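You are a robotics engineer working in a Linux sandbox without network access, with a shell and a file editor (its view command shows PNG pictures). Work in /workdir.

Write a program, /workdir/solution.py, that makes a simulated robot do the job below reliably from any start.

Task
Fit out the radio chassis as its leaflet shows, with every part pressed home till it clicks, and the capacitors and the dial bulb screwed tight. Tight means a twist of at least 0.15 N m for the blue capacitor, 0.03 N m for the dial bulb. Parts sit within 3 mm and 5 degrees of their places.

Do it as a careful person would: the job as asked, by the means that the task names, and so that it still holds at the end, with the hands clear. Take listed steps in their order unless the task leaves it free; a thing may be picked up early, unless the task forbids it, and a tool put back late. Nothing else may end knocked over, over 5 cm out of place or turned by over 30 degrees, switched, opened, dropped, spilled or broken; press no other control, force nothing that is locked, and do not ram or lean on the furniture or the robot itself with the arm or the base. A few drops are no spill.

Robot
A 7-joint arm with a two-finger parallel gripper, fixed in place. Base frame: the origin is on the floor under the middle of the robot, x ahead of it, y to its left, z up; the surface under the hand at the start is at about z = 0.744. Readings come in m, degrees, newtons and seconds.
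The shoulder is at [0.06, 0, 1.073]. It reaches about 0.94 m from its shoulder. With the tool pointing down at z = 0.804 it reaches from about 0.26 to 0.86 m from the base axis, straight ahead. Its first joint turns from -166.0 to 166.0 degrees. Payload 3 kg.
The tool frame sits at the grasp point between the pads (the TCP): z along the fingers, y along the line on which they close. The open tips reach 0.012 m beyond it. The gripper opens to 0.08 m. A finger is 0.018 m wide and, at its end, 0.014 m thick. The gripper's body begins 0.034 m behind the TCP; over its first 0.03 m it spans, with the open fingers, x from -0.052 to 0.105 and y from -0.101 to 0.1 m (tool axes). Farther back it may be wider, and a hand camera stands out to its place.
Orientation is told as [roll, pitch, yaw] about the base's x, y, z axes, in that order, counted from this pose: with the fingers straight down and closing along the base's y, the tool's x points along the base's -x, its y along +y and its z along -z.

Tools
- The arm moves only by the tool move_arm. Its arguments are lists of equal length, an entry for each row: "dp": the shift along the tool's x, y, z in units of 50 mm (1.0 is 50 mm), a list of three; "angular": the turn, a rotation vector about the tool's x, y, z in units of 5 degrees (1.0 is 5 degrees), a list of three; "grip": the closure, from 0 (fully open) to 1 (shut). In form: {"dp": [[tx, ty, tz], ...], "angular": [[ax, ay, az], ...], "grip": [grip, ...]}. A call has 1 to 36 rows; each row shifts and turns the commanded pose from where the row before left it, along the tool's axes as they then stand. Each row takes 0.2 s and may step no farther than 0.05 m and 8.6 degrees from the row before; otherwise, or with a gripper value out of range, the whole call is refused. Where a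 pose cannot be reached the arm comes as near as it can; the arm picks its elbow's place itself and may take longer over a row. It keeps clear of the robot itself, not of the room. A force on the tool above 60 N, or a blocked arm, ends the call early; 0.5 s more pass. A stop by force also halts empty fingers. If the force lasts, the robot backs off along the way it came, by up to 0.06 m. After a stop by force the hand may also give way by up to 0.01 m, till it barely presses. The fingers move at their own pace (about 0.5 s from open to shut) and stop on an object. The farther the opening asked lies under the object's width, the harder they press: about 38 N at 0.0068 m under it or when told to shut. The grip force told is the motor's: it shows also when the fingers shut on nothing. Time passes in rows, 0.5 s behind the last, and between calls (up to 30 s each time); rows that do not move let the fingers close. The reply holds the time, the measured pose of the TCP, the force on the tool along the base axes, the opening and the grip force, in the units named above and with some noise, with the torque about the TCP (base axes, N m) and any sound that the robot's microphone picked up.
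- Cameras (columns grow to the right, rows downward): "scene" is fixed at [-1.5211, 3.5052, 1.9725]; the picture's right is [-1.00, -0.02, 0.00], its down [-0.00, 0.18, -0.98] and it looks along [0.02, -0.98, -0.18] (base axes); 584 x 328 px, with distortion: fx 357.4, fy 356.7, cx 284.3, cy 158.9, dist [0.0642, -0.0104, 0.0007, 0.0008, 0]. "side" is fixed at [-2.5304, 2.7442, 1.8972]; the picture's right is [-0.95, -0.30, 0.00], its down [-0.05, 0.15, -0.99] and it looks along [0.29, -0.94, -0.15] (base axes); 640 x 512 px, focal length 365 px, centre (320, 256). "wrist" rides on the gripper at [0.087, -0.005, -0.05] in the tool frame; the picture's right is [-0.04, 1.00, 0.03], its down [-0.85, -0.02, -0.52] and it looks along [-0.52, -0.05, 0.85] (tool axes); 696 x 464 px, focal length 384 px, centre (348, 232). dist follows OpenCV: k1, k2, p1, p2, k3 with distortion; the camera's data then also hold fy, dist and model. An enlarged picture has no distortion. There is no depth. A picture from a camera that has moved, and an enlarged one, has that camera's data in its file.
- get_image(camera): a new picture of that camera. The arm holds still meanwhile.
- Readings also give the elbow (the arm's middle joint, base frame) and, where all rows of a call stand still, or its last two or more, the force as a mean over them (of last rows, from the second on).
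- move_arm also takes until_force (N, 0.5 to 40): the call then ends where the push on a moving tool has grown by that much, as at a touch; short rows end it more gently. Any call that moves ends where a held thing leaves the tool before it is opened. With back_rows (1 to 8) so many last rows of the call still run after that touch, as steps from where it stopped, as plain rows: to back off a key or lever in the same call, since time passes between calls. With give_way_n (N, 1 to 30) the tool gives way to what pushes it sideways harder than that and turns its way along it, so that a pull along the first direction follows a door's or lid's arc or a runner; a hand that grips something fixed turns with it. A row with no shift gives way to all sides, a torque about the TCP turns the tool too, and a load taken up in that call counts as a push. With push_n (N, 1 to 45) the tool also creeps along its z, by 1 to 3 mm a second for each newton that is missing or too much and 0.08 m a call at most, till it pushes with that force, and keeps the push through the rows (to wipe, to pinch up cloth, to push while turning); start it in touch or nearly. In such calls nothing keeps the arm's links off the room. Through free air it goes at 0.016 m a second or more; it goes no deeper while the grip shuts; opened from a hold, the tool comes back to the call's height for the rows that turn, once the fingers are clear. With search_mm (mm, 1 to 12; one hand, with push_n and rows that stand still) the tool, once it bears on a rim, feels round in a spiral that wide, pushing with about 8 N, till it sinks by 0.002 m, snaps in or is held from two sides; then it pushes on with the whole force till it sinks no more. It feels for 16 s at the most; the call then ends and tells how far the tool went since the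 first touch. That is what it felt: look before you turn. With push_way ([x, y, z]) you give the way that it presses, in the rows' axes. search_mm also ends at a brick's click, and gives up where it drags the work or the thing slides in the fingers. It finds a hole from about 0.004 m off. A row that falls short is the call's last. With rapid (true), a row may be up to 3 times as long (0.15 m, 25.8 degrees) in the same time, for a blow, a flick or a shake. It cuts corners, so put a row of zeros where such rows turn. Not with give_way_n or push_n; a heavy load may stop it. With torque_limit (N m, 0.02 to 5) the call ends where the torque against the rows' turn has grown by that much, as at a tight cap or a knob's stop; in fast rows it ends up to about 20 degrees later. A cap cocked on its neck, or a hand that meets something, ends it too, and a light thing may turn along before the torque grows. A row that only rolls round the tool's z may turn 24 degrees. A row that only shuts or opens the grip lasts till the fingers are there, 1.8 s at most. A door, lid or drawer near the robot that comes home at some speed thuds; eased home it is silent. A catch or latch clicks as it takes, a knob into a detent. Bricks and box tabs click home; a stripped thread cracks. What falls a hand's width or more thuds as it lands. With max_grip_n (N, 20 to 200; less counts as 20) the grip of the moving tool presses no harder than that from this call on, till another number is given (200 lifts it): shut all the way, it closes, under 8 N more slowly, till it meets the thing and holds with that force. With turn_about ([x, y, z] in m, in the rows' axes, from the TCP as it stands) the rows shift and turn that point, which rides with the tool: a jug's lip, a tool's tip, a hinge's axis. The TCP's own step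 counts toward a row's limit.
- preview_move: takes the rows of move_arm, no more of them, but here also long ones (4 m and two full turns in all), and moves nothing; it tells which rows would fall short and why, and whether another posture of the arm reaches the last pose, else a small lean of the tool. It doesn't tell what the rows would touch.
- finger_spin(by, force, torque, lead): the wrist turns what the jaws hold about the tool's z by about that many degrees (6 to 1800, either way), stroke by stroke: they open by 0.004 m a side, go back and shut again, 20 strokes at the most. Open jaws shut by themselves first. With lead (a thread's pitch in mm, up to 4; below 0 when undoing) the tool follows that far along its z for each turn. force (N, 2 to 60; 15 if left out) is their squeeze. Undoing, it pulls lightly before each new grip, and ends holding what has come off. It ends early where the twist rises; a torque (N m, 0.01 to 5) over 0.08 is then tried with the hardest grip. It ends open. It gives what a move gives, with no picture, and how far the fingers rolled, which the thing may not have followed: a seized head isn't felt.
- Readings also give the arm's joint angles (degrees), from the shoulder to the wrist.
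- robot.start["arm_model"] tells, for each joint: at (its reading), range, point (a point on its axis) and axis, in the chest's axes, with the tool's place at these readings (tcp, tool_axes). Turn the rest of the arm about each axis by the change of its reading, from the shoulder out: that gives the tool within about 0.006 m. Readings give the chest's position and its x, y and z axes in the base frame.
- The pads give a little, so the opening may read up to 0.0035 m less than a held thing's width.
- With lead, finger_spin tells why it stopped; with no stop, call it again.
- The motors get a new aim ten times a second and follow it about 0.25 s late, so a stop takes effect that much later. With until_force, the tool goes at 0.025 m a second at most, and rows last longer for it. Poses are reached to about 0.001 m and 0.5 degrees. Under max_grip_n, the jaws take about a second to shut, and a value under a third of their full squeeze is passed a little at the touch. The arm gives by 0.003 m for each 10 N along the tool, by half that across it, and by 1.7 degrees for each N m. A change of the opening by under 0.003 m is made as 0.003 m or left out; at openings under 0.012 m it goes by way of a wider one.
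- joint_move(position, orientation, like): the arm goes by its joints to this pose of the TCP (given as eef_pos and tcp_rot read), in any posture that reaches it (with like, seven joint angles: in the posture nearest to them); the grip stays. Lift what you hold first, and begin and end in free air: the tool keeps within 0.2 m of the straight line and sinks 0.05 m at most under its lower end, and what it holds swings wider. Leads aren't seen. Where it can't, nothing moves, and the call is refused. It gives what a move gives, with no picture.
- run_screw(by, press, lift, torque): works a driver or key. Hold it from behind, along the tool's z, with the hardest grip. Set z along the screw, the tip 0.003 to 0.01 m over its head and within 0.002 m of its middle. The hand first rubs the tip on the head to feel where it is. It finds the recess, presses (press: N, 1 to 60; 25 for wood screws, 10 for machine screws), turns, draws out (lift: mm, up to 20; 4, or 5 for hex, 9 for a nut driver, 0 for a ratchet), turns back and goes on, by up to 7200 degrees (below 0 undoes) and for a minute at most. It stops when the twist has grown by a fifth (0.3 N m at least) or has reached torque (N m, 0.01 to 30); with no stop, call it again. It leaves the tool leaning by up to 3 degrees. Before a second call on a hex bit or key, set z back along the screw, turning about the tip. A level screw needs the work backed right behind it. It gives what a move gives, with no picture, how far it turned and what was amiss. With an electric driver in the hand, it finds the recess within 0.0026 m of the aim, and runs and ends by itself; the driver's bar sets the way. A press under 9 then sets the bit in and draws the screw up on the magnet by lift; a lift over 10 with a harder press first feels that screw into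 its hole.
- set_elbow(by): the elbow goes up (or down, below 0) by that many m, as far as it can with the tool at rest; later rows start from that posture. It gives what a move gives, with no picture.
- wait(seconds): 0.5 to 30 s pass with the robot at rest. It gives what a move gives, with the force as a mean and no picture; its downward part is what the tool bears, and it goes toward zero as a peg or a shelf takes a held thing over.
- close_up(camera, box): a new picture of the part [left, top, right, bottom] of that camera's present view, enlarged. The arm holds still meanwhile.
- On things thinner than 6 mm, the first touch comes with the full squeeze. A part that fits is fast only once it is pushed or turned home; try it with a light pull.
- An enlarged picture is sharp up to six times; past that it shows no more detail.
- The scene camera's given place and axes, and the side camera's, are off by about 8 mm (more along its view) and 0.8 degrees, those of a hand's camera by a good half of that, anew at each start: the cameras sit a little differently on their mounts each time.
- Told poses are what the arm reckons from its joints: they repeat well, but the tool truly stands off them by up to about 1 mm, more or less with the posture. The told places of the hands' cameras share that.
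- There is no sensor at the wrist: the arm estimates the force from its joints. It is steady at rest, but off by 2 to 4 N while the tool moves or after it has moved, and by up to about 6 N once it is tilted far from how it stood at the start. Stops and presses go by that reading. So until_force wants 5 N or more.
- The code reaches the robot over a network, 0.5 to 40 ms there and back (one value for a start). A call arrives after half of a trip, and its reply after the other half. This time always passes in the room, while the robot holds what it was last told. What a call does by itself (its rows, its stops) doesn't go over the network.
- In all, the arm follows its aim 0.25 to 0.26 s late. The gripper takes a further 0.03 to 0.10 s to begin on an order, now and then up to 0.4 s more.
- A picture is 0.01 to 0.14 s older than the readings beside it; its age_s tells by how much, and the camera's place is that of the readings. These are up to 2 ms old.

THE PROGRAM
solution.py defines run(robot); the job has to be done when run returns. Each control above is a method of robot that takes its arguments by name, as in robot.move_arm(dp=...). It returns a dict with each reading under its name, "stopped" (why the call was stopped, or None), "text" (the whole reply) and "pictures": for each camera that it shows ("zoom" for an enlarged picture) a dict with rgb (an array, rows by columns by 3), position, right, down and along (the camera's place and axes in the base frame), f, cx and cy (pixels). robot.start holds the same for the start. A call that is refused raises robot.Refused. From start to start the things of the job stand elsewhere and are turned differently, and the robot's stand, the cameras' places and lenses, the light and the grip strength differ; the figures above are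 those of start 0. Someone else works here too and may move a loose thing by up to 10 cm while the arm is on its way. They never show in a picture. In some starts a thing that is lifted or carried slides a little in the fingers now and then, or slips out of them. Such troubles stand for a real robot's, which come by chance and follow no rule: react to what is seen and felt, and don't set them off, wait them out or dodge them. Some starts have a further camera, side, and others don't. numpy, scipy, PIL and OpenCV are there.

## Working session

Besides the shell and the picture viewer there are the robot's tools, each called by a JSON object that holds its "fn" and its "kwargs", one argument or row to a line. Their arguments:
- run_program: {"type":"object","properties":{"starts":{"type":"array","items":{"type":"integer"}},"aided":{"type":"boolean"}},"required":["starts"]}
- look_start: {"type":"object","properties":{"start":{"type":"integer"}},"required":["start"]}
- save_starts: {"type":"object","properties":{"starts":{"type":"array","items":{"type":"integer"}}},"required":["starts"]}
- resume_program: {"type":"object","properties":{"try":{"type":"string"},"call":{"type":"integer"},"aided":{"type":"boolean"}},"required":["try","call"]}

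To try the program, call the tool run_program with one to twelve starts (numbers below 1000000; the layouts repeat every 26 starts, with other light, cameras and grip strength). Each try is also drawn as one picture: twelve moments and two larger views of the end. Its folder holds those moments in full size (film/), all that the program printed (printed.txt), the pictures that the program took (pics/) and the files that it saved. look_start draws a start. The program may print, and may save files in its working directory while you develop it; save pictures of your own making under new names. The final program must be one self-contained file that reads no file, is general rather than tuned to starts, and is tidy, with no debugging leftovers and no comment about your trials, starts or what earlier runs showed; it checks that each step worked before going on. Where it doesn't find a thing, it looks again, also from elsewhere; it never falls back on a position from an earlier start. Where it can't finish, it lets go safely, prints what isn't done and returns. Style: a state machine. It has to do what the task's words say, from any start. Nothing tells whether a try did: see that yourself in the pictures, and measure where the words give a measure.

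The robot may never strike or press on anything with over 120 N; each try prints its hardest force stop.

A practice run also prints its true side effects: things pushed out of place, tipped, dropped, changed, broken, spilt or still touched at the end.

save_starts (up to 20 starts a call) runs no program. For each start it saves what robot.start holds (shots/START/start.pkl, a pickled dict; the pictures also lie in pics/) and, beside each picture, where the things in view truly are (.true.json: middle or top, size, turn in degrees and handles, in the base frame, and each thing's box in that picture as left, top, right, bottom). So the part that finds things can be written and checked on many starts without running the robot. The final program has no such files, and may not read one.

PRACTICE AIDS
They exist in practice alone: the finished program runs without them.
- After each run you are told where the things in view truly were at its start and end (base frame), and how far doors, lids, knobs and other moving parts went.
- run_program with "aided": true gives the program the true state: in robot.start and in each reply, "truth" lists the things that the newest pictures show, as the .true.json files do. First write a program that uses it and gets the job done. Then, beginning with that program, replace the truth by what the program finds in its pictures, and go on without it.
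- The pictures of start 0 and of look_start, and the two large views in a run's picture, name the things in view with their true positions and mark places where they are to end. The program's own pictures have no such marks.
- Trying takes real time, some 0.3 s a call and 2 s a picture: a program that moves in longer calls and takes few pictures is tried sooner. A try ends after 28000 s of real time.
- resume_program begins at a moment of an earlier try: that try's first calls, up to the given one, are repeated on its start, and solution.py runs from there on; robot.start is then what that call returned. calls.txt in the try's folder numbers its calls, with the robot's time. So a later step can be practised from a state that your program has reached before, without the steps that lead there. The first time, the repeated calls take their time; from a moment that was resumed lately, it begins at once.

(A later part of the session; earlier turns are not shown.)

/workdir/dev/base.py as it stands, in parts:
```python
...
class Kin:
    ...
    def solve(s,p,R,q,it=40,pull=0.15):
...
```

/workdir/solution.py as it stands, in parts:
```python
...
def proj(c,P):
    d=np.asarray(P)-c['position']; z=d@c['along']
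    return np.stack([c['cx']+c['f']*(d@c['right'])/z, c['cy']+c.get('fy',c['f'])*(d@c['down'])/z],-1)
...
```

View /workdir/pics/m.png

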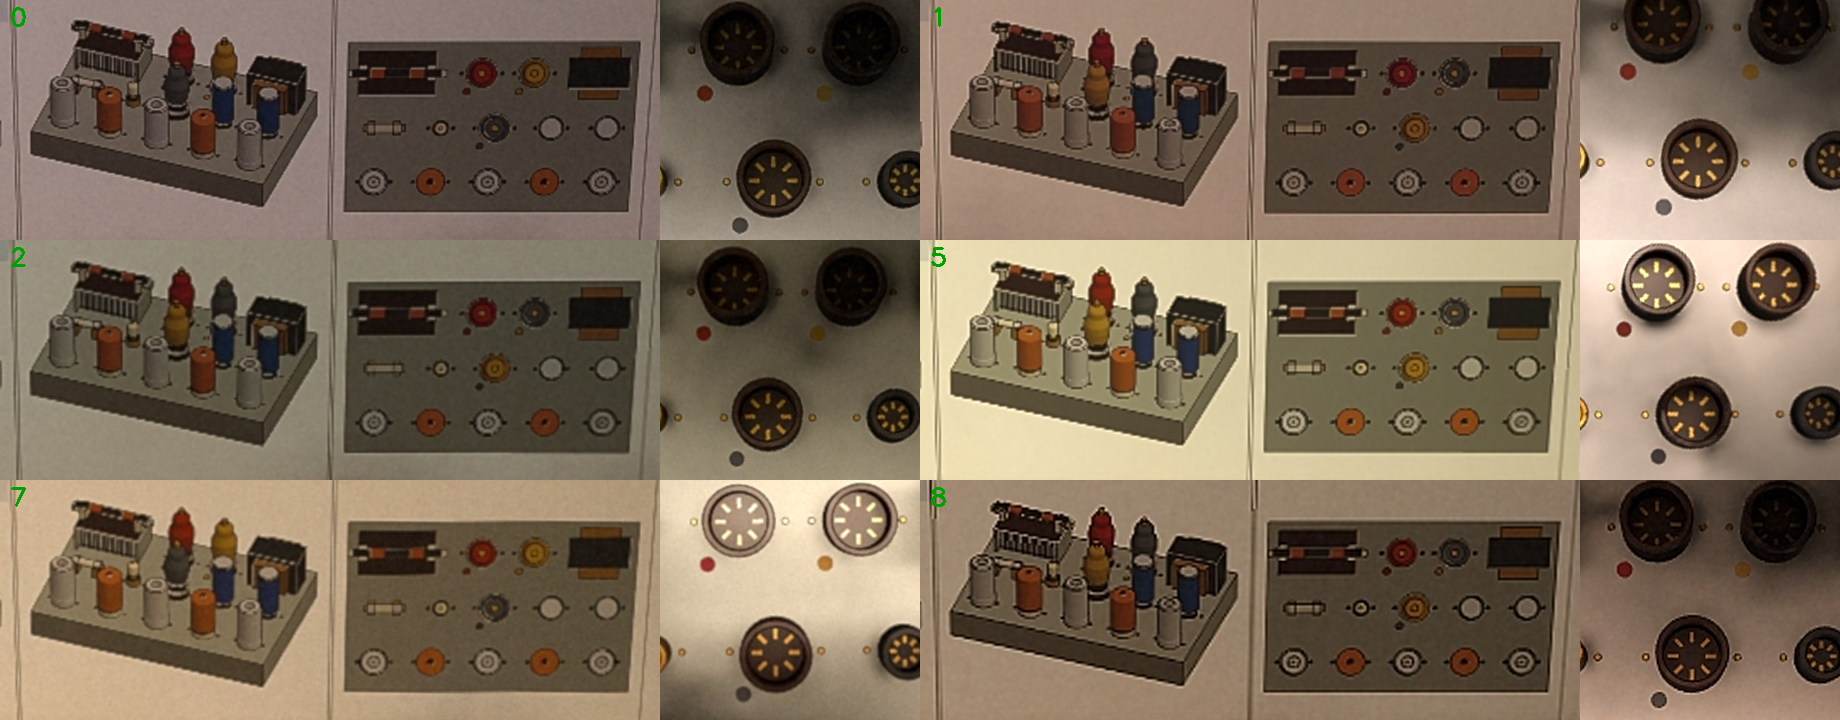

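```bash
cd /workdir; mkdir -p src
cat > dev/build.sh <<'E'
#!/bin/bash
# usage: build.sh [extra files]; writes dev/lib.py and solution.py
cd /workdir; python3 - "$@" <<'P'
import glob,sys
s='\n\n\n'.join(open(f).read().strip('\n') for f in sorted(glob.glob('src/*.py')))+'\n'
open('dev/lib.py','w').write(s)
if sys.argv[1:]!=['-']: open('solution.py','w').write(s+''.join('\n\n'+open(f).read() for f in sys.argv[1:]))
P
E
chmod +x dev/build.sh
cat > src/00_head.py <<'E'
"""Fits out the radio chassis as its leaflet shows."""
from dataclasses import dataclass, field, replace
from itertools import permutations, product

import cv2
import numpy as np
from scipy import fft, ndimage
from scipy.optimize import least_squares
from scipy.spatial.transform import Rotation


# ---------------------------------------------------------------- geometry

MM = 0.001
UP = np.array([0.0, 0.0, 1.0])
TOOL_DOWN = np.diag([-1.0, 1.0, -1.0])
SHOULDER = np.array([0.06, 0.0, 1.073])
ROUGH_TABLE_Z = 0.744


def unit(v):
    return v / np.maximum(np.linalg.norm(v, axis=-1, keepdims=True), 1e-12)


def turn(axis, degrees):
    """Rotation matrix (or a stack of them) about 'x', 'y' or 'z'."""
    vector = np.radians(degrees)[..., None] * np.eye(3)["xyz".index(axis)]
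    return Rotation.from_rotvec(vector).as_matrix()


def spin(vector):
    return Rotation.from_rotvec(vector).as_matrix()


def heading(degrees):
    a = np.radians(degrees)
    return np.stack([np.cos(a), np.sin(a), 0 * a], -1)


def azimuth(v):
    return np.degrees(np.arctan2(v[..., 1], v[..., 0]))


def angle_between(a, b):
    return np.degrees(np.arccos(np.clip(np.sum(unit(a) * unit(b), -1), -1, 1)))


def flat_distance(a, b):
    return np.linalg.norm((a - b)[..., :2], axis=-1)


class Grid:
    """A raster on a plane: columns run along axes[:, 0], rows along axes[:, 1]."""

    def __init__(self, origin, axes, x_range, y_range, step):
        self.axes, self.step = axes, step
        self.corner = origin + axes[:, :2] @ [x_range[0], y_range[0]]
        self.shape = tuple(int(round((r[1] - r[0]) / step)) + 1 for r in (y_range, x_range))

    def point(self, row, col):
        return self.corner + self.step * (np.multiply.outer(col, self.axes[:, 0])
                                          + np.multiply.outer(row, self.axes[:, 1]))

    def points(self):
        return self.point(*np.indices(self.shape))

    def cell(self, points):
        local = (points - self.corner) @ self.axes[:, :2] / self.step
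        return local[..., 1], local[..., 0]
E
cat > src/10_view.py <<'E'
# ---------------------------------------------------------------- pictures

TONE_MIX = np.float32([[0.36, 0.5, 0.14], [1.6, -1.6, 0.0], [0.4, 0.4, -0.8]])
FINGER_CORNERS = MM * np.array([(x, y, z) for x in (-12, 12) for y, z in
                                ((-2, 14), (16, 14), (30, -24), (30, -36), (-2, -36))])


class View:
    """One picture of the hand camera, with the fingers masked out."""

    def __init__(self, picture, tool_position, tool_axes, opening, mount_error):
        self.rgb = picture["rgb"].astype(np.float32) / 255
        self.tone = np.log(self.rgb + 0.08) @ TONE_MIX.T
        self.f = picture["f"]
        self.centre = np.array([picture["cx"], picture["cy"]]) - 0.5
        self.told_eye = np.array(picture["position"], float)
        self.told_axes = np.stack([picture[k] for k in ("right", "down", "along")], 1)
        self.tool_position, self.tool_axes, self.opening = tool_position, tool_axes, opening
        self.correct(mount_error)
        self.mask_fingers()

    def correct(self, mount_error):
        self.eye = self.told_eye + self.told_axes @ mount_error[:3]
        self.axes = self.told_axes @ spin(mount_error[3:])

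    def mask_fingers(self):
        self.clear = np.ones(self.rgb.shape[:2], np.float32)
        for side in (-1, 1):
            corners = (FINGER_CORNERS + [0, self.opening / 2, 0]) * [1, side, 1]
            self.mask(corners @ self.tool_axes.T + self.tool_position)

    def mask(self, corners):
        hull = cv2.convexHull(np.clip(self.project(corners), -2e4, 2e4).astype(np.int32))
        cv2.fillConvexPoly(self.clear, hull, 0)

    def project(self, points):
        local = (points - self.eye) @ self.axes
        return self.centre + self.f * local[..., :2] / np.maximum(local[..., 2:], 1e-4)

    def sample(self, image, pixels):
        """Bilinear values at pixels; zero outside the picture."""
        flat = pixels.reshape(-1, 2).astype(np.float32)
        padded = np.concatenate([flat, np.zeros((-len(flat) % 1024 or 1024, 2), np.float32)])
        values = cv2.remap(image, np.clip(padded, -9, 9999).reshape(-1, 1024, 2), None, cv2.INTER_LINEAR)
        return values.reshape(len(padded), -1)[:len(flat)].reshape(pixels.shape[:-1] + image.shape[2:])

    def sees(self, points):
        return self.sample(self.clear, self.project(points)) > 0.99

    def rectify(self, image, grid, lift=0.0):
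        """The image laid onto the grid's plane (shifted by lift), and where that is valid."""
        offset = grid.corner + lift * grid.axes[:, 2] - self.eye
        basis = self.axes.T @ np.column_stack([grid.step * grid.axes[:, :2], offset])
        lens = np.array([[self.f, 0, self.centre[0]], [0, self.f, self.centre[1]], [0, 0, 1]])
        warped, clear = (cv2.warpPerspective(i, lens @ basis, grid.shape[::-1],
                                             flags=cv2.INTER_LINEAR | cv2.WARP_INVERSE_MAP)
                         for i in (image, self.clear))
        rows, cols = np.ogrid[:grid.shape[0], :grid.shape[1]]
        return warped, (clear > 0.99) & (basis[2, 0] * cols + basis[2, 1] * rows + basis[2, 2] > 0.02)


def edge_field(tone, valid, soft, blur=0.8):
    """Edge directions as complex numbers of twice their angle, with a strength that saturates."""
    smooth = cv2.GaussianBlur(tone, (0, 0), blur)
    slope = cv2.Scharr(smooth, -1, 1, 0, scale=1 / 32) + 1j * cv2.Scharr(smooth, -1, 0, 1, scale=1 / 32)
    tensor = np.atleast_3d(slope ** 2).sum(2)
    inside = cv2.erode(valid.astype(np.uint8), np.ones((int(4 * blur) + 3,) * 2, np.uint8))
    return (inside * tensor / (np.abs(tensor) + soft ** 2)).astype(np.complex64)


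def outline_kernel(points, normals, shape):
    """Spectrum of an outline given as complex points (in cells) and complex unit normals."""
    kernel = np.zeros(shape, np.complex64)
    cells = tuple(np.round(c).astype(int) % n for c, n in zip((points.imag, points.real), shape))
    np.add.at(kernel, cells, normals ** 2 / len(points))
    return np.conj(fft.fft2(kernel))


def match_outline(edges, points, normals, angles, blur=1.0):
    """For each cell, the best agreement of the turned outline with the edges, and its angle."""
    margin = int(np.abs(points).max()) + 1
    shape = [fft.next_fast_len(n + margin) for n in edges.shape]
    spectrum = ndimage.fourier_gaussian(fft.fft2(edges, shape), blur)
    best, best_angle = np.full(edges.shape, -1.0, np.float32), np.zeros(edges.shape, np.float32)
    for angle in angles:
        rotor = np.exp(1j * np.radians(angle))
        score = fft.ifft2(spectrum * outline_kernel(points * rotor, normals * rotor, shape))
        score = score.real[:edges.shape[0], :edges.shape[1]]
        best_angle[score > best] = angle
        best = np.maximum(best, score)
    return best, best_angle


def polygon_outline(corners, step):
    """Evenly spaced complex points and normals along a closed polygon."""
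    closed = np.append(corners, corners[0])
    run = np.append(0, np.cumsum(np.abs(np.diff(closed))))
    at = np.arange(step / 2, run[-1], step)
    side = np.diff(closed)[np.searchsorted(run, at) - 1]
    return np.interp(at, run, closed), 1j * side / np.abs(side)


def box_outline(half_x, half_y, step):
    return polygon_outline(half_x * np.array([1, -1, -1, 1]) + 1j * half_y * np.array([1, 1, -1, -1]), step)


def peak(score):
    """Row, column (to a fraction of a cell) and value of the maximum."""
    row, col = np.unravel_index(np.argmax(score), score.shape)
    around = np.pad(score, 1, "edge")[row:row + 3, col:col + 3]
    shift = [(a - c) / min(2 * (a - 2 * b + c), -1e-9) for a, b, c in (around[:, 1], around[1])]
    return row + shift[0], col + shift[1], float(score[row, col])


def locate_round(view, centre, radius, reach):
    """Pixel and score of the middle of a level round thing within reach of where it is expected."""
    step = radius / 9
    half = step * np.ceil((reach + 1.6 * radius) / step)
    grid = Grid(centre, np.eye(3), (-half, half), (-half, half), step)
    tone, valid = view.rectify(view.tone, grid)
    cells_per_pixel = np.linalg.norm(centre - view.eye) / view.f / step
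    edges = edge_field(tone * np.float32([1, 0.4, 0.4]), valid, 0.03 / max(cells_per_pixel, 1.5), 1.0)
    offsets = np.add.outer(1j * np.arange(-13, 14), np.arange(-13, 14))
    weight = np.exp(-((np.abs(offsets) - 8) / 3) ** 2)
    ring = (weight / weight.sum() * np.exp(2j * np.angle(offsets))).astype(np.complex64)
    score = cv2.matchTemplate(*(np.dstack([a.real, a.imag]) for a in (edges, ring)), cv2.TM_CCORR)
    row, col, value = peak(score)
    return view.project(grid.point(row + 13, col + 13)), value
E
cat > src/20_chassis.py <<'E'
# ---------------------------------------------------------------- the chassis
# Sizes are those of the design in mm; the real set is larger or smaller by a measured scale.

PLATE_HALF = (160, 100)
PLATE_TOP = 42
SOCKET_RADIUS = {"valve": 17.5, "capacitor": 13.2, "glass": 14.2, "coil": 15.5, "bulb": 9.2}
SOCKETS = {"valve": [(5, 0), (46, 65), (-13, 65)],
           "capacitor": [(69, 0), (132, 0)],
           "glass": [(-132, -65), (0, -65), (132, -65)],
           "coil": [(-66, -65), (66, -65)],
           "bulb": [(-56, 0)]}
RIMS = np.array([(x, y, PLATE_TOP + 8, SOCKET_RADIUS[name] - 1)
                 for name, places in SOCKETS.items() for x, y in places], float)
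MARKS = np.array([(x + side * (r + 6), y, PLATE_TOP + 0.6, 1.9) for x, y, _, r in RIMS for side in (-1, 1)]
                 + [(x - 16, y - 22, PLATE_TOP, 4.2) for x, y in SOCKETS["valve"]], float)


@dataclass
class Placement:
    """Where something stands on the table: the middle of its foot, its turn and its scale."""
    origin: np.ndarray
    yaw: float
    scale: float

    def world(self, design):
        return self.origin + MM * self.scale * np.asarray(design, float) @ turn("z", self.yaw).T

    def design(self, points):
        return (points - self.origin) @ turn("z", self.yaw) / (MM * self.scale)

    def moved(self, by):
        return Placement(self.origin + by[:3], self.yaw + np.degrees(by[3]), self.scale + by[4])


def plan_outline():
    """The chassis from above: the sockets' rings and the plate's edge, in design mm."""
    around = np.exp(2j * np.pi * np.arange(32) / 32)
    rings = [(x + 1j * y + k * r * around, around) for x, y, _, r in RIMS for k in (0.8, 1.05)]
    return [np.concatenate(a) for a in zip(*rings, box_outline(*PLATE_HALF, 6))]


def spot_chassis(view, table_z, scales):
    """The best place for the chassis in one view, and its score."""
    grid = Grid(UP * (table_z + 0.045), np.eye(3), (0.0, 1.0), (-0.9, 0.9), 2.5 * MM)
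    edges = edge_field(*view.rectify(view.tone, grid), 0.05, 0.6)
    points, normals = plan_outline()
    found = []
    for scale in scales:
        score, angle = match_outline(edges, points * scale * MM / grid.step, normals, range(0, 360, 3), 0.7)
        row, col, value = peak(score)
        origin = grid.point(row, col) - 0.045 * UP
        found.append((Placement(origin, float(angle[round(row), round(col)]), scale), value))
    return max(found, key=lambda f: f[1])


def sight_marks(view, chassis, marks, reach, least):
    """Design points and pixels of those round marks that the view shows clearly."""
    seen = []
    for mark in marks[view.sees(chassis.world(marks[:, :3]))]:
        pixel, score = locate_round(view, chassis.world(mark[:3]), mark[3] * MM * chassis.scale, reach)
        if score > least:
            seen.append(np.append(mark[:3], pixel))
    return np.array(seen).reshape(-1, 5)


def fit_chassis(views, chassis, marks, reach, spread, mount_error=None):
    """Fits the chassis (x, y, z, yaw and scale, held to their spread) to its marks in the views.

    With a mount error given, that is fitted too. Returns both and the number of agreeing marks.
    """
    fine = marks is MARKS
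    sights = [sight_marks(v, chassis, marks, reach, 0.4 if fine else 0.2) for v in views]
    spread = np.append(spread, [] if mount_error is None else [0.005] * 3 + [0.01] * 3)
    noise = 0.3 * MM if fine else 1.2 * MM

    def misses(x):
        moved, found = chassis.moved(x[:5] * spread[:5]), []
        for view, seen in zip(views, sights):
            if mount_error is not None:
                view.correct(mount_error + x[5:] * spread[5:])
            points = moved.world(seen[:, :3])
            depth = (points - view.eye) @ view.axes[:, 2:]
            found.append((view.project(points) - seen[:, 3:]) * depth / view.f / noise)
        return np.concatenate(found)

    x = np.zeros(len(spread))
    for tolerance in (8.0, 3.0, 1.5):
        x = least_squares(lambda p: np.append(misses(p), p), x, loss="cauchy", f_scale=tolerance).x
    agreeing = int((np.linalg.norm(misses(x), axis=1) < 2.5).sum())
    fit_chassis.debug = (sights, misses(x) * noise)
    x = x * spread
    return chassis.moved(x[:5]), None if mount_error is None else mount_error + x[5:], agreeing
E
cat > dev/util.py <<'E'
import sys,pickle,time
sys.path.insert(0,'/workdir/dev')
from lib import *
import lib
np.set_printoptions(suppress=True,linewidth=200,precision=4)
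def load(s): return pickle.load(open(f'/workdir/data/s{s}.pkl','rb'))
def mkview(x,err=np.zeros(6)):
    return View(x['pic'],np.array(x['p']),Rotation.from_euler('xyz',x['rpy'],degrees=True).as_matrix()@TOOL_DOWN,0.08,err)
def views(D,tags,err=np.zeros(6)): return [mkview(x,err) for x in D['S'] if x['tag'] in tags]
def tr(D,n): return [t for t in D['T'] if t['name']==n]
def tile(ims,cols,out='/workdir/pics/m.png'):
    H=max(i.shape[0] for i in ims);W=max(i.shape[1] for i in ims)
    ims=[cv2.copyMakeBorder(i,0,H-i.shape[0],0,W-i.shape[1],0) for i in ims]
    while len(ims)%cols: ims.append(np.zeros_like(ims[0]))
    cv2.imwrite(out,np.vstack([np.hstack(ims[i:i+cols]) for i in range(0,len(ims),cols)]))
def bgr(rgb): return np.ascontiguousarray(np.clip(rgb[...,::-1]*255,0,255).astype(np.uint8))
E
cat > dev/t_cal.py <<'E'
from util import *
out={}
for s in range(18):
    D=load(s); t=time.time(); ch=tr(D,'radio chassis')[0]
    F=views(D,['find']); res=[]
    for v in F:
        c,sc=spot_chassis(v,ROUGH_TABLE_Z,(0.95,))
        c,_,n=fit_chassis([v],c,RIMS,0.012,[.02,.02,.01,.1,.03]); res.append((c,sc,n))
    txt=[(round(sc,2),n,int(np.linalg.norm(c.origin[:2]-ch['centre'][:2])*1000)) for c,sc,n in res]
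    c=max(res,key=lambda r:r[1])[0]
    c,_,n=fit_chassis(views(D,['over']),c,RIMS,0.02,[.02,.02,.01,.1,.03])
    V=views(D,['cal']); e=np.zeros(6)
    c,e,n1=fit_chassis(V,c,RIMS,0.02,[.02,.02,.01,.1,.03],e)
    c,e,n2=fit_chassis(V,c,MARKS,0.003,[.02,.02,.01,.1,.03],e)
    c,e,n3=fit_chassis(V,c,MARKS,0.0015,[.02,.02,.01,.1,.03],e)
    sg,m=fit_chassis.debug
    print(s,txt,n1,n2,n3,len(m),'rms',round(np.median(np.linalg.norm(m,axis=1))*1000,2),((c.origin-[*ch['centre'][:2],ch['foot_top_z'][0]])*1000).round(1),round((c.yaw-ch['yaw']+180)%360-180,1),round(c.scale*320-ch['size'][0]*1000,1),(1000*V[0].tool_axes.T@(V[0].eye-V[0].tool_position)).round(1),round(time.time()-t,1))
    out[s]=(c,e)
pickle.dump(out,open('data/cal.pkl','wb'))
E
dev/build.sh -; python3 dev/t_cal.py
```

```text
numpy/_core/fromnumeric.py:3860: RuntimeWarning: Mean of empty slice.
  return _methods._mean(a, axis=axis, dtype=dtype,
numpy/_core/_methods.py:144: RuntimeWarning: invalid value encountered in scalar divide
  ret = ret.dtype.type(ret / rcount)
bash:  2027 Killed                     python3 dev/t_cal.py
```

```bash
cd /workdir; cat > dev/t1.py <<'E'
from util import *
D=load(0); ch=tr(D,'radio chassis')[0]
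for v in views(D,['find']):
    t=time.time();print(spot_chassis(v,ROUGH_TABLE_Z,(0.95,)),time.time()-t)
v=views(D,['find'])[1]
grid = Grid(UP * (0.789), np.eye(3), (0.3, 0.9), (-0.5, 0.4), 2.5 * MM)
E=edge_field(*v.rectify(v.tone, grid), 0.05, 0.6)
a=cv2.resize(bgr(np.dstack([abs(E)]*3)),None,fx=2,fy=2)
c=Placement(np.array([*ch['centre'][:2],0.744]),ch['yaw'],0.94)
for v in (v,views(D,['cal'])[0]):
    print([round(locate_round(v,c.world(m[:3]),m[3]*MM,0.012)[1],2) for m in RIMS])
print([round(locate_round(v,c.world(m[:3]),m[3]*MM,0.008)[1],2) for m in MARKS])
tile([a,cv2.resize(bgr(views(D,['find'])[1].rectify(views(D,['find'])[1].rgb,grid)[0]),None,fx=2,fy=2)],2)
E
python3 -u dev/t1.py
```

```text
(Placement(origin=array([ 0.6114, -0.0118,  0.744 ]), yaw=273.0, scale=0.95), 0.45921555161476135) 0.5791404247283936
(Placement(origin=array([ 0.6242, -0.0141,  0.744 ]), yaw=273.0, scale=0.95), 0.4858906865119934) 0.565575122833252
(Placement(origin=array([ 0.5606, -0.363 ,  0.744 ]), yaw=273.0, scale=0.95), 0.15668246150016785) 0.5682621002197266
[0.67, 0.63, 0.7, 0.68, 0.68, 0.51, 0.56, 0.51, 0.68, 0.69, 0.71]
[0.75, 0.79, 0.75, 0.81, 0.77, 0.62, 0.61, 0.63, 0.4, 0.52, 0.71]
[0.81, 0.77, 0.78, 0.65, 0.66, 0.64, 0.77, 0.6, 0.7, 0.58, 0.37, 0.64, 0.66, 0.67, 0.83, 0.36, 0.59, 0.66, 0.73, 0.76, 0.77, 0.77, 0.74, 0.63, 0.79]
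```

View /workdir/pics/m.png

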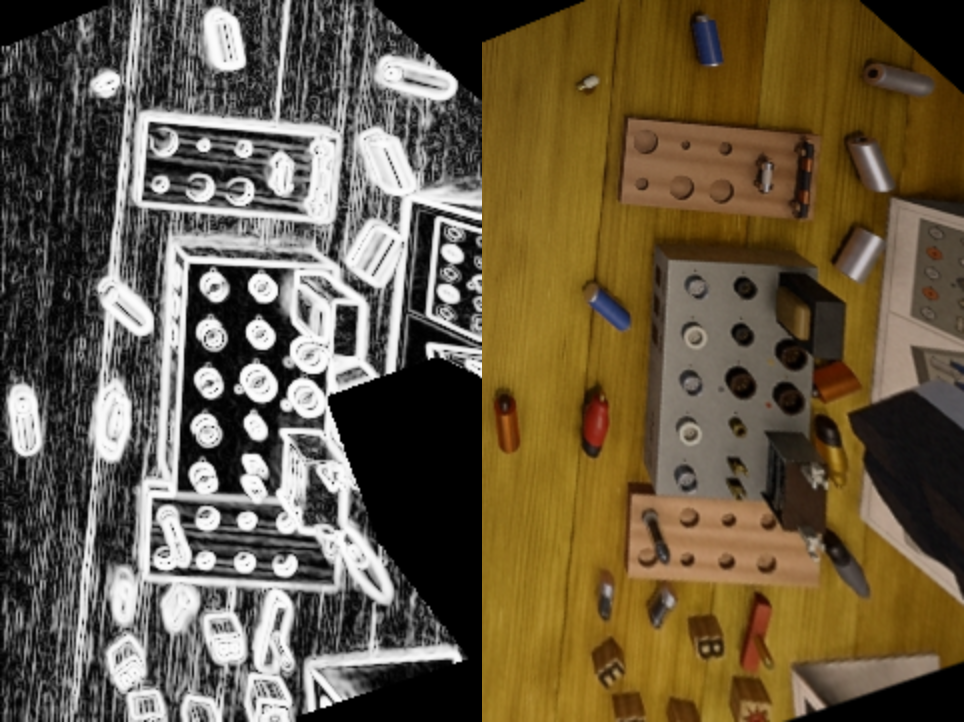

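```bash
cd /workdir; cat >> src/00_head.py <<'E'


def robust_fit(misses, start, tolerances):
    """Minimises the rows of misses(x), playing down outliers, with a unit pull of x toward zero."""
    x = np.array(start, float)
    for tolerance in tolerances:
        base = misses(x)
        weight = np.broadcast_to(1 / (1 + (base ** 2).sum(1, keepdims=True) / tolerance ** 2), base.shape)
        slope = np.stack([(misses(x + 1e-3 * e) - base).ravel() / 1e-3 for e in np.eye(len(x))], 1)
        weighted = slope.T * weight.ravel()
        x -= np.linalg.solve(weighted @ slope + np.eye(len(x)), weighted @ base.ravel() + x)
    return x
E
python3 - <<'E'
p='/workdir/src/20_chassis.py'; s=open(p).read()
a=s.index("    noise = 0.3 * MM"); b=s.index("    agreeing = int")
s=s[:a]+'''    noise = 0.3 * MM if fine else 1.2 * MM
    per_pixel = [(chassis.world(s[:, :3]) - v.eye) @ v.axes[:, 2:] / v.f / noise for v, s in zip(views, sights)]

    def misses(x):
        moved, found = chassis.moved(x[:5] * spread[:5]), []
        for view, seen, weight in zip(views, sights, per_pixel):
            if mount_error is not None:
                view.correct(mount_error + x[5:] * spread[5:])
            found.append((view.project(moved.world(seen[:, :3])) - seen[:, 3:]) * weight)
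        return np.concatenate(found)

    x = robust_fit(misses, np.zeros(len(spread)), np.geomspace(12, 1.2, 12))
'''+s[b:]
open(p,'w').write(s)
E
dev/build.sh -; timeout 500 python3 -u dev/t_cal.py
```

```text
0 [(0.46, 9, 7), (0.49, 10, 5), (0.16, 3, 357)] 68 93 91 140 rms 0.59 [ 0.3 -0.   3.2] -0.1 1.3 [ 82.3  -6.7 -55.3] 2.3
1 [(0.53, 11, 9), (0.51, 11, 8), (0.17, 3, 213)] 71 80 75 138 rms 0.68 [ 0.9 -1.1  3.4] -0.1 2.8 [ 88.9  -0.9 -48.9] 2.3
2 [(0.5, 9, 8), (0.5, 10, 12)] 69 98 99 150 rms 0.55 [-0.2 -0.8  4. ] 0.3 -17.0 [ 80.3  -5.7 -45.9] 1.7
3 [(0.38, 7, 10), (0.47, 9, 12), (0.15, 1, 676)] 65 96 91 141 rms 0.56 [0.7 0.1 4.7] 0.5 -14.1 [ 86.9 -10.1 -49.9] 2.2
4 [(0.59, 10, 0), (0.28, 5, 3), (0.59, 11, 4)] 69 96 97 141 rms 0.49 [-0.4  0.7  3.4] -0.5 -6.7 [ 93.9  -1.4 -43.1] 2.2
5 [(0.58, 11, 1), (0.34, 6, 3), (0.64, 11, 3)] 74 91 87 142 rms 0.61 [-0.4 -0.9  4.4] -0.6 -11.8 [ 89.   -0.6 -46.2] 2.2
6 [(0.49, 11, 4), (0.5, 10, 12), (0.16, 3, 326)] 68 87 85 138 rms 0.58 [ 0.7 -0.7  2.5] 0.5 -5.6 [ 83.2   4.9 -50.8] 2.2
7 [(0.53, 9, 9), (0.17, 3, 633), (0.54, 8, 7)] 73 98 97 145 rms 0.54 [0.6 0.9 4.9] 0.5 -7.3 [ 86.7  -8.7 -49.4] 2.1
8 [(0.5, 10, 7), (0.19, 4, 7), (0.52, 11, 5)] 74 78 78 138 rms 0.69 [-0.7 -0.4  2.4] 0.6 -5.1 [ 87.4   3.1 -45. ] 2.3
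9 [(0.5, 6, 5), (0.18, 2, 589)] 69 95 94 142 rms 0.59 [ 0.1 -0.2  3. ] -0.1 -2.0 [ 85.7   0.2 -49.5] 1.7
10 [(0.49, 10, 8), (0.51, 10, 8), (0.41, 8, 7)] 70 97 97 145 rms 0.57 [0. 0. 2.] 0.1 0.5 [ 90.6 -10.1 -50.8] 2.3
11 [(0.49, 11, 3), (0.31, 7, 3), (0.49, 10, 2)] 71 79 79 136 rms 0.68 [ 0.3 -0.2  4. ] -0.2 -8.5 [ 81.8  -3.6 -44.9] 2.3
12 [(0.59, 11, 7), (0.49, 8, 6), (0.56, 10, 6)] 70 89 87 143 rms 0.65 [-1.  -1.5  3.7] 0.1 -6.5 [ 88.1  -4.9 -46.1] 2.3
13 [(0.57, 10, 3), (0.49, 9, 4), (0.53, 11, 2)] 66 92 94 141 rms 0.54 [0.  0.3 2.8] 0.2 -4.6 [ 85.7  -2.4 -53.3] 2.3
14 [(0.54, 11, 6), (0.54, 11, 9), (0.49, 9, 2)] 73 79 80 136 rms 0.67 [ 0.2 -0.6  3.8] 0.3 -11.3 [ 83.5  -0.8 -50.7] 2.3
15 [(0.53, 10, 1), (0.33, 6, 1), (0.57, 10, 3)] 72 89 88 144 rms 0.62 [-0.7  0.4  3.3] -0.1 -1.8 [ 88.7  -4.2 -51.6] 2.3
16 [(0.55, 10, 3), (0.16, 2, 798), (0.53, 11, 2)] 70 85 80 132 rms 0.64 [ 0.2 -0.3  3.2] 0.6 -7.3 [ 87.3  -2.6 -48. ] 2.2
17 [(0.54, 10, 4), (0.55, 10, 5), (0.51, 10, 2)] 67 96 95 149 rms 0.56 [-0.1  0.2  3.1] -0.1 -8.8 [ 82.9 -10.7 -47.9] 2.3
```

```bash
cd /workdir; cat > dev/t2.py <<'E'
from util import *
cal=pickle.load(open('data/cal.pkl','rb'))
SS=(0,2,5,8,10,13)
DD={s:load(s) for s in SS}
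for it in range(4):
  acc=[]
  for s in SS:
    D=DD[s]; ch=tr(D,'radio chassis')[0]; c,e=cal[s]; c.scale=ch['size'][0]/0.32; c.origin[2]=ch['foot_top_z'][0]
    V=views(D,['cal'],e)
    if it==0: c,e,n=fit_chassis(V,c,RIMS,0.02,[.02,.02,.0005,.1,.001],e)
    c,e,n=fit_chassis(V,c,MARKS,0.005,[.02,.02,.0005,.1,.001],e); cal[s]=(c,e)
    sg,m=fit_chassis.debug; est=[]
    for mk in MARKS:
        ob=[(v,r[3:]) for v,S in zip(V,sg) for r in S if np.allclose(r[:3],mk[:3])]
        est.append(least_squares(lambda p:np.concatenate([v.project(c.world(p))-u for v,u in ob]),mk[:3],loss='soft_l1',f_scale=0.3).x if len(ob)>2 else [np.nan]*3)
    acc.append(est); print(s,n,len(m),np.median(np.linalg.norm(m,axis=1))*1000,(1000*V[0].tool_axes.T@(V[0].eye-V[0].tool_position)).round(1))
  MARKS[:,:3]=np.nanmedian(acc,0)
print(np.c_[MARKS,np.nanstd(acc,0)].round(1))
E
python3 -u dev/t2.py | tail -31
```

```text
0 134 151 0.2108502073383923 [ 83.3  -5.5 -52.7]
2 141 160 0.2333412441440305 [ 90.6  -4.2 -57. ]
5 131 151 0.25855488442275315 [ 95.6  -3.2 -53.9]
8 120 147 0.33736882519655975 [ 92.2   4.7 -46.6]
10 139 157 0.26283316864952544 [ 92.4  -9.4 -48.7]
13 130 162 0.2645562128937625 [ 88.5  -3.9 -56.4]
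[[ -18.    -0.2   42.6    1.9    0.1    0.1    0.3]
 [  27.6    0.    42.2    1.9    0.3    0.3    0.6]
 [  23.4   64.9   43.3    1.9    0.1    0.1    0.2]
 [  69.1   65.3   42.3    1.9    0.1    0.6    2.1]
 [ -35.5   65.    42.6    1.9    0.1    0.2    0.4]
 [  10.1   65.1   42.5    1.9    0.2    0.3    0.6]
 [  50.7   -0.    42.8    1.9    0.1    0.     0.1]
 [  87.2    0.1   42.3    1.9    0.2    0.4    0.6]
 [ 113.7    0.2   42.8    1.9    0.1    0.1    0.4]
 [ 150.7    0.2   41.1    1.9    0.4    0.1    1.7]
 [-149.5  -65.8   42.1    1.9    0.3    0.3    1.3]
 [-111.1  -65.6   42.8    1.9    0.1    0.     0.2]
 [ -19.3  -65.3   42.7    1.9    0.1    0.1    0.3]
 [  19.2  -65.2   42.9    1.9    0.1    0.1    0.3]
 [ 110.9  -65.    42.7    1.9    0.1    0.     0.2]
 [ 149.4  -65.    41.9    1.9    0.9    1.2    3.4]
 [ -85.6  -65.5   42.7    1.9    0.1    0.1    0.3]
 [ -44.9  -65.4   42.8    1.9    0.1    0.1    0.2]
 [  44.7  -65.1   42.9    1.9    0.1    0.1    0.2]
 [  85.4  -65.1   42.7    1.9    0.1    0.1    0.2]
 [ -70.5   -0.2   42.5    1.9    0.1    0.1    0.5]
 [ -42.1   -0.2   42.6    1.9    0.1    0.1    0.2]
 [ -11.4  -21.5   42.8    4.2    0.     0.     0. ]
 [  30.2   43.7   42.8    4.2    0.     0.     0.1]
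 [ -28.9   43.6   42.8    4.2    0.     0.     0.1]]
```

```bash
cd /workdir; python3 - <<'E'
p='/workdir/src/20_chassis.py'; s=open(p).read()
a=s.index("PLATE_TOP = 42"); b=s.index("@dataclass")
s=s[:a]+'''PLATE_TOP = 42.5
SOCKET_RADIUS = {"valve": 17.7, "capacitor": 13.2, "glass": 14.2, "coil": 15.3, "bulb": 9.2}
SOCKETS = {"valve": [(5, 0), (46, 65), (-13, 65)],
           "capacitor": [(69, 0), (132, 0)],
           "glass": [(-130, -65), (0, -65), (130, -65)],
           "coil": [(-65, -65), (65, -65)],
           "bulb": [(-56, 0)]}
RIMS = np.array([(x, y, PLATE_TOP + 8, SOCKET_RADIUS[name] - 1)
                 for name, places in SOCKETS.items() for x, y in places], float)
MARKS = np.array([(x + side * (r + 6), y, PLATE_TOP + 0.4, 1.9) for x, y, _, r in RIMS for side in (-1, 1)]
                 + [(x - 16.1, y - 21.4, PLATE_TOP + 0.2, 4.2) for x, y in SOCKETS["valve"]], float)


'''+s[b:]
open(p,'w').write(s)
s=open('/workdir/dev/t_cal.py').read()
s=s.replace("V=views(D,['cal']); e=np.zeros(6)","V=views(D,['cal','grid','over']); e=np.zeros(6)").replace("print(s,txt,","print(s,")
open('/workdir/dev/t_cal.py','w').write(s)
E
dev/build.sh -; timeout 500 python3 -u dev/t_cal.py
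```

```text
0 183 347 347 392 rms 0.36 [0.3 0.  3.4] -0.5 -4.5 [ 80.7  -5.6 -48.6] 2.9
1 168 323 325 362 rms 0.37 [ 0.8 -0.9  3.7] -0.1 -4.0 [ 85.9  -2.3 -42.3] 2.9
2 160 297 298 362 rms 0.38 [-0.3 -0.8  2.1] -0.0 -5.5 [ 87.1  -3.4 -52.6] 2.3
3 156 304 304 345 rms 0.37 [0.6 0.1 2.8] 0.4 -4.6 [ 93.9  -8.3 -53.6] 3.0
4 132 253 253 306 rms 0.42 [-0.4  0.8  2.9] -0.5 -4.4 [ 95.5  -0.4 -44.5] 2.6
5 189 315 313 408 rms 0.41 [-0.4 -1.   3.1] -0.1 -5.1 [ 92.   -3.1 -50.1] 2.9
6 183 315 317 374 rms 0.4 [ 0.7 -0.7  2.3] 0.3 -4.3 [ 85.7   5.4 -49.8] 3.0
7 155 323 324 362 rms 0.36 [0.5 0.9 4.3] 0.3 -4.0 [ 88.8  -8.5 -50.5] 2.9
8 217 314 312 429 rms 0.49 [-0.7 -0.3  2. ] 0.1 -4.7 [ 88.8   5.  -43.2] 3.1
9 176 350 353 390 rms 0.33 [ 0.  -0.1  2.6] 0.2 -4.9 [ 85.7  -0.8 -45. ] 2.5
10 197 372 373 424 rms 0.37 [-0.1  0.2  2.3] 0.2 -4.3 [ 89.6  -9.1 -45.6] 3.0
11 188 317 317 403 rms 0.44 [ 0.2 -0.2  3. ] -0.5 -5.1 [ 84.   -1.3 -45.8] 3.0
12 200 337 339 422 rms 0.43 [-1.1 -1.6  3.1] -0.1 -5.1 [ 90.3  -4.7 -45.5] 3.0
13 176 330 330 379 rms 0.38 [-0.   0.3  2.2] 0.3 -4.7 [ 85.9  -2.7 -51.6] 3.0
14 139 164 173 226 rms 0.47 [ 0.1 -0.5  2.4] 0.1 -5.1 [ 87.6   1.1 -53.2] 2.6
15 192 344 340 407 rms 0.42 [-0.8  0.6  3. ] -0.2 -4.4 [ 89.   -3.4 -46.7] 3.1
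16 186 325 330 373 rms 0.38 [ 0.2 -0.1  2.2] 0.2 -4.5 [ 90.3  -1.5 -47.1] 3.0
17 196 371 372 440 rms 0.41 [0.1 0.2 2.5] -0.2 -4.8 [ 85.6  -8.  -50.3] 3.1
```

```bash
cd /workdir; cat > dev/t3.py <<'E'
from util import *
cal=pickle.load(open('data/cal.pkl','rb'))
for s in (0,2,5,8,10,13):
    D=load(s); ch=tr(D,'radio chassis')[0]; c,e=cal[s]; V=views(D,['grid','cal'],e)
    z0=ch['foot_top_z'][0]; b=azimuth(c.origin)
    g=Grid(UP*z0,turn('z',b),(0.33,0.45),(-0.3,0.3),0.001); sc=[]
    zs=np.arange(-5,6)*MM
    for dz in zs:
        W=[v.rectify(v.tone[...,0],g,dz) for v in V]
        H=np.array([np.clip(cv2.GaussianBlur(w,(0,0),0.8)-cv2.GaussianBlur(w,(0,0),3),-.05,.05)*cv2.erode(m.astype(np.uint8),np.ones((13,13))) for w,m in W])
        sc.append((H.sum(0)**2).sum()/(H**2).sum())
    print(s,'table dz',round(peak(np.array(sc)[None])[1]-5,2),'plate-truth',round((c.world([0,0,PLATE_TOP])[2]-z0)*1000,1),'scale',round(c.scale,4),ch['size'],ch['foot_top_z'],[ (t['name'][:6],t['size']) for t in D['T'] if t['name'] in('parts holder','black aerial rod')])
    # plate edges
    g=Grid(c.world([0,0,PLATE_TOP]),turn('z',c.yaw),(-.17*c.scale,.17*c.scale),(-.11*c.scale,.11*c.scale),0.00025*c.scale)
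    v=views(D,['cal'],e)[0]; w,m=v.rectify(v.tone,g)
    px=np.linalg.norm(np.diff(w[60:300].mean(0),axis=0),axis=1); py=np.linalg.norm(np.diff(w[:,600:900].mean(1),axis=0),axis=1)
    print('   edges',(np.argmax(px[:80])+.5)/4-170,(np.argmax(px[1280:])+1280.5)/4-170,(np.argmax(py[:80])+.5)/4-110,(np.argmax(py[815:])+815.5)/4-110)
E
python3 -u dev/t3.py
```

```text
0 table dz -0.03 plate-truth 42.8 scale 0.9266 [0.301, 0.188, 0.097] [0.744, 0.841] [('black ', [0.094, 0.009, 0.009]), ('parts ', [0.113, 0.254, 0.029])]
   edges -161.375 160.875 -100.375 101.125
2 table dz 0.24 plate-truth 42.9 scale 0.9579 [0.312, 0.195, 0.1] [0.732, 0.832] [('black ', [0.097, 0.01, 0.01]), ('parts ', [0.117, 0.263, 0.03])]
   edges -161.875 160.875 -100.125 101.125
5 table dz 0.34 plate-truth 44.2 scale 0.9683 [0.315, 0.197, 0.101] [0.736, 0.838] [('black ', [0.098, 0.01, 0.01]), ('parts ', [0.118, 0.266, 0.031])]
   edges -161.375 160.625 -100.125 100.375
8 table dz -0.34 plate-truth 41.2 scale 0.9229 [0.3, 0.187, 0.097] [0.735, 0.831] [('black ', [0.094, 0.009, 0.009]), ('parts ', [0.112, 0.253, 0.029])]
   edges -161.375 160.875 -100.125 100.875
10 table dz -0.37 plate-truth 41.8 scale 0.9302 [0.302, 0.189, 0.097] [0.735, 0.832] [('black ', [0.094, 0.009, 0.009]), ('parts ', [0.113, 0.255, 0.029])]
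   edges -161.625 161.375 -100.125 102.125
13 table dz -0.61 plate-truth 41.2 scale 0.9197 [0.299, 0.187, 0.096] [0.745, 0.841] [('black ', [0.093, 0.009, 0.009]), ('parts ', [0.112, 0.252, 0.029])]
   edges -161.375 160.625 -100.875 100.625
```

```bash
cd /workdir; python3 - <<'E'
p='/workdir/src/20_chassis.py'; s=open(p).read()
a=s.index("PLATE_TOP = 42"); b=s.index("@dataclass")
s=s[:a]+'''PLATE_TOP = 45
SOCKET_RADIUS = {"valve": 17.5, "capacitor": 13, "glass": 14, "coil": 15, "bulb": 9}
SOCKETS = {"valve": [(5, 0), (45.5, 64), (-12.5, 64)],
           "capacitor": [(68, 0), (130, 0)],
           "glass": [(-128, -64), (0, -64), (128, -64)],
           "coil": [(-64, -64), (64, -64)],
           "bulb": [(-55, 0)]}
RIMS = np.array([(x, y, PLATE_TOP + 8, SOCKET_RADIUS[name] - 1)
                 for name, places in SOCKETS.items() for x, y in places], float)
MARKS = np.array([(x + side * (r + 6), y, PLATE_TOP + 0.4, 1.9) for x, y, _, r in RIMS for side in (-1, 1)]
                 + [(x - 16, y - 21, PLATE_TOP + 0.2, 4.2) for x, y in SOCKETS["valve"]], float)


'''+s[b:]
open(p,'w').write(s)
E
dev/build.sh -; timeout 500 python3 -u dev/t_cal.py; sed -i "s/range(4)/range(1)/; s/views(D,\['cal'\],e)/views(D,['cal','grid'],e)/; s/MARKS,0.005/MARKS,0.0015/; /if it==0/d; s/SS=.*/SS=range(14)/" dev/t2.py; python3 dev/t2.py | tail -25 | paste - -
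```

```text
0 187 357 361 390 rms 0.32 [0.3 0.1 0.5] -0.5 0.1 [ 80.7  -5.6 -48.6] 3.3
1 165 336 338 361 rms 0.33 [ 0.8 -0.9  0.8] -0.1 0.6 [ 85.9  -2.3 -42.3] 3.3
2 162 307 307 362 rms 0.35 [-0.4 -0.8 -0.9] -0.0 -0.7 [ 87.1  -3.4 -52.6] 2.4
3 158 312 312 345 rms 0.35 [ 0.6  0.1 -0.1] 0.4 0.2 [ 93.9  -8.3 -53.6] 3.0
4 131 257 256 305 rms 0.38 [-0.4  0.7 -0.1] -0.5 0.4 [ 95.5  -0.4 -44.5] 2.7
5 188 335 333 407 rms 0.37 [-0.4 -1.  -0. ] -0.1 -0.3 [ 92.   -3.1 -50.1] 3.0
6 183 327 329 374 rms 0.37 [ 0.7 -0.6 -0.7] 0.3 0.4 [ 85.7   5.4 -49.9] 3.1
7 157 334 334 361 rms 0.35 [0.5 0.9 1.4] 0.3 0.5 [ 88.8  -8.5 -50.5] 3.1
8 216 334 335 427 rms 0.43 [-0.7 -0.3 -0.9] 0.2 -0.1 [ 88.8   5.  -43.2] 3.2
9 178 359 361 390 rms 0.3 [-0.  -0.1 -0.3] 0.3 -0.4 [ 85.7  -0.8 -45.1] 2.7
10 198 378 380 423 rms 0.34 [-0.1  0.2 -0.6] 0.2 0.3 [ 89.6  -9.1 -45.6] 3.3
11 188 340 342 401 rms 0.38 [ 0.1 -0.2 -0.1] -0.5 -0.2 [ 84.   -1.2 -45.8] 3.2
12 198 346 351 421 rms 0.4 [-1.1 -1.5  0.1] -0.1 -0.3 [ 90.3  -4.7 -45.4] 3.2
13 176 335 333 380 rms 0.35 [-0.   0.2 -0.8] 0.4 -0.2 [ 85.9  -2.7 -51.6] 3.0
14 140 178 182 225 rms 0.39 [ 0.1 -0.5 -0.6] 0.1 -0.3 [ 87.7   1.1 -53.2] 2.6
15 192 358 361 405 rms 0.38 [-0.8  0.6  0.1] -0.2 0.1 [ 89.   -3.4 -46.6] 3.0
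16 184 346 343 373 rms 0.33 [ 0.1 -0.1 -0.7] 0.3 0.2 [ 90.3  -1.5 -47.1] 3.1
17 194 381 383 439 rms 0.37 [ 0.1  0.3 -0.5] -0.1 -0.1 [ 85.6  -8.  -50.3] 3.4
[[ -17.6   -0.1   45.4    1.9    0.1    0.1    0.2]	 [  27.4   -0.    45.3    1.9    0.2    0.1    0.1]
 [  23.3   64.    45.6    1.9    0.1    0.1    0.2]	 [  68.3   64.    45.5    1.9    0.1    0.1    0.3]
 [ -34.8   63.9   45.4    1.9    0.1    0.1    0.3]	 [  10.2   63.9   45.3    1.9    0.1    0.1    0.2]
 [  49.9    0.    45.5    1.9    0.1    0.     0.1]	 [  85.9    0.    45.4    1.9    0.1    0.     0.2]
 [ 111.9    0.1   45.5    1.9    0.1    0.1    0.3]	 [ 147.9    0.1   45.5    1.9    0.1    0.1    0.4]
 [-147.   -64.2   45.2    1.9    0.1    0.1    0.4]	 [-109.2  -64.1   45.3    1.9    0.1    0.1    0.2]
 [ -19.   -64.    45.4    1.9    0.1    0.1    0.1]	 [  18.8  -64.    45.4    1.9    0.1    0.1    0.2]
 [ 109.1  -63.9   45.5    1.9    0.1    0.1    0.2]	 [ 146.8  -63.8   45.2    1.9    0.1    0.1    0.2]
 [ -84.1  -64.1   45.3    1.9    0.1    0.1    0.2]	 [ -44.   -64.1   45.4    1.9    0.1    0.     0.2]
 [  44.   -64.    45.4    1.9    0.1    0.1    0.1]	 [  84.   -64.    45.3    1.9    0.1    0.1    0.1]
 [ -69.2   -0.1   45.5    1.9    0.1    0.1    0.2]	 [ -41.2   -0.1   45.3    1.9    0.1    0.1    0.2]
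 [ -11.1  -21.    45.4    4.2    0.     0.     0.1]	 [  29.8   43.    45.4    4.2    0.     0.     0.1]
 [ -28.2   43.    45.4    4.2    0.     0.     0.1]]	
```

```bash
cd /workdir; cp runs/005_start0/parts.pkl data/parts0.pkl; sed -i 's/(45.5, 64), (-12.5, 64)/(45.8, 64), (-12.2, 64)/; s/PLATE_TOP + 0.2, 4.2/PLATE_TOP + 0.4, 4.2/' src/20_chassis.py; dev/build.sh -; cat > dev/t4.py <<'E'
from util import *
cal=pickle.load(open('data/cal.pkl','rb')); c,e=cal[0]
S=pickle.load(open('data/parts0.pkl','rb')); ims=[]
P={'red':[0.452, 0.067, 0.7595],'glass':[0.467, 0.314, 0.754],'coil':[0.332, 0.068, 0.7595],'cap':[0.468, -0.083, 0.7575],'bulb':[0.439, -0.382, 0.751],'fuse':[0.664, -0.266, 0.772],'rod':[0.715, -0.262, 0.772]}
for n,p in P.items():
    z=[x for x in S if x[0]==n][0][2]; v=View(z,np.array([0,0,5.]),np.eye(3),0.08,e); v.clear[:]=1; p=np.array(p)
    g=Grid(p,np.eye(3),(-.03,.03),(-.03,.03),0.0002); w,m=v.rectify(v.tone,g)
    E=edge_field(w,m,0.05,1.5); a=np.degrees(np.angle(E.sum()))/2+90
    if n in('fuse','rod'): a=95
    k=2 if n in('bulb','fuse') else 1
    g=Grid(p,turn('z',a),(-.055*.94/k,.055*.94/k),(-.02*.94/k,.02*.94/k),0.000125*.94/k); im=bgr(v.rectify(v.rgb,g)[0]*1.4)
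    for x in range(0,im.shape[1],40*k): im[::4,x+(20 if k==2 else 0)*2 if x+40<im.shape[1] else x]=(0,255,0)
    for y in range(0,im.shape[0],40*k): im[y,::4]=(0,255,0)
    cv2.putText(im,f'{n} {a:.0f} {8*k}px/mm',(5,20),0,0.6,(255,255,255),1); ims.append(im[:320,:880])
tile(ims,2)
E
python3 dev/t4.py
```

```text
(no output)
```

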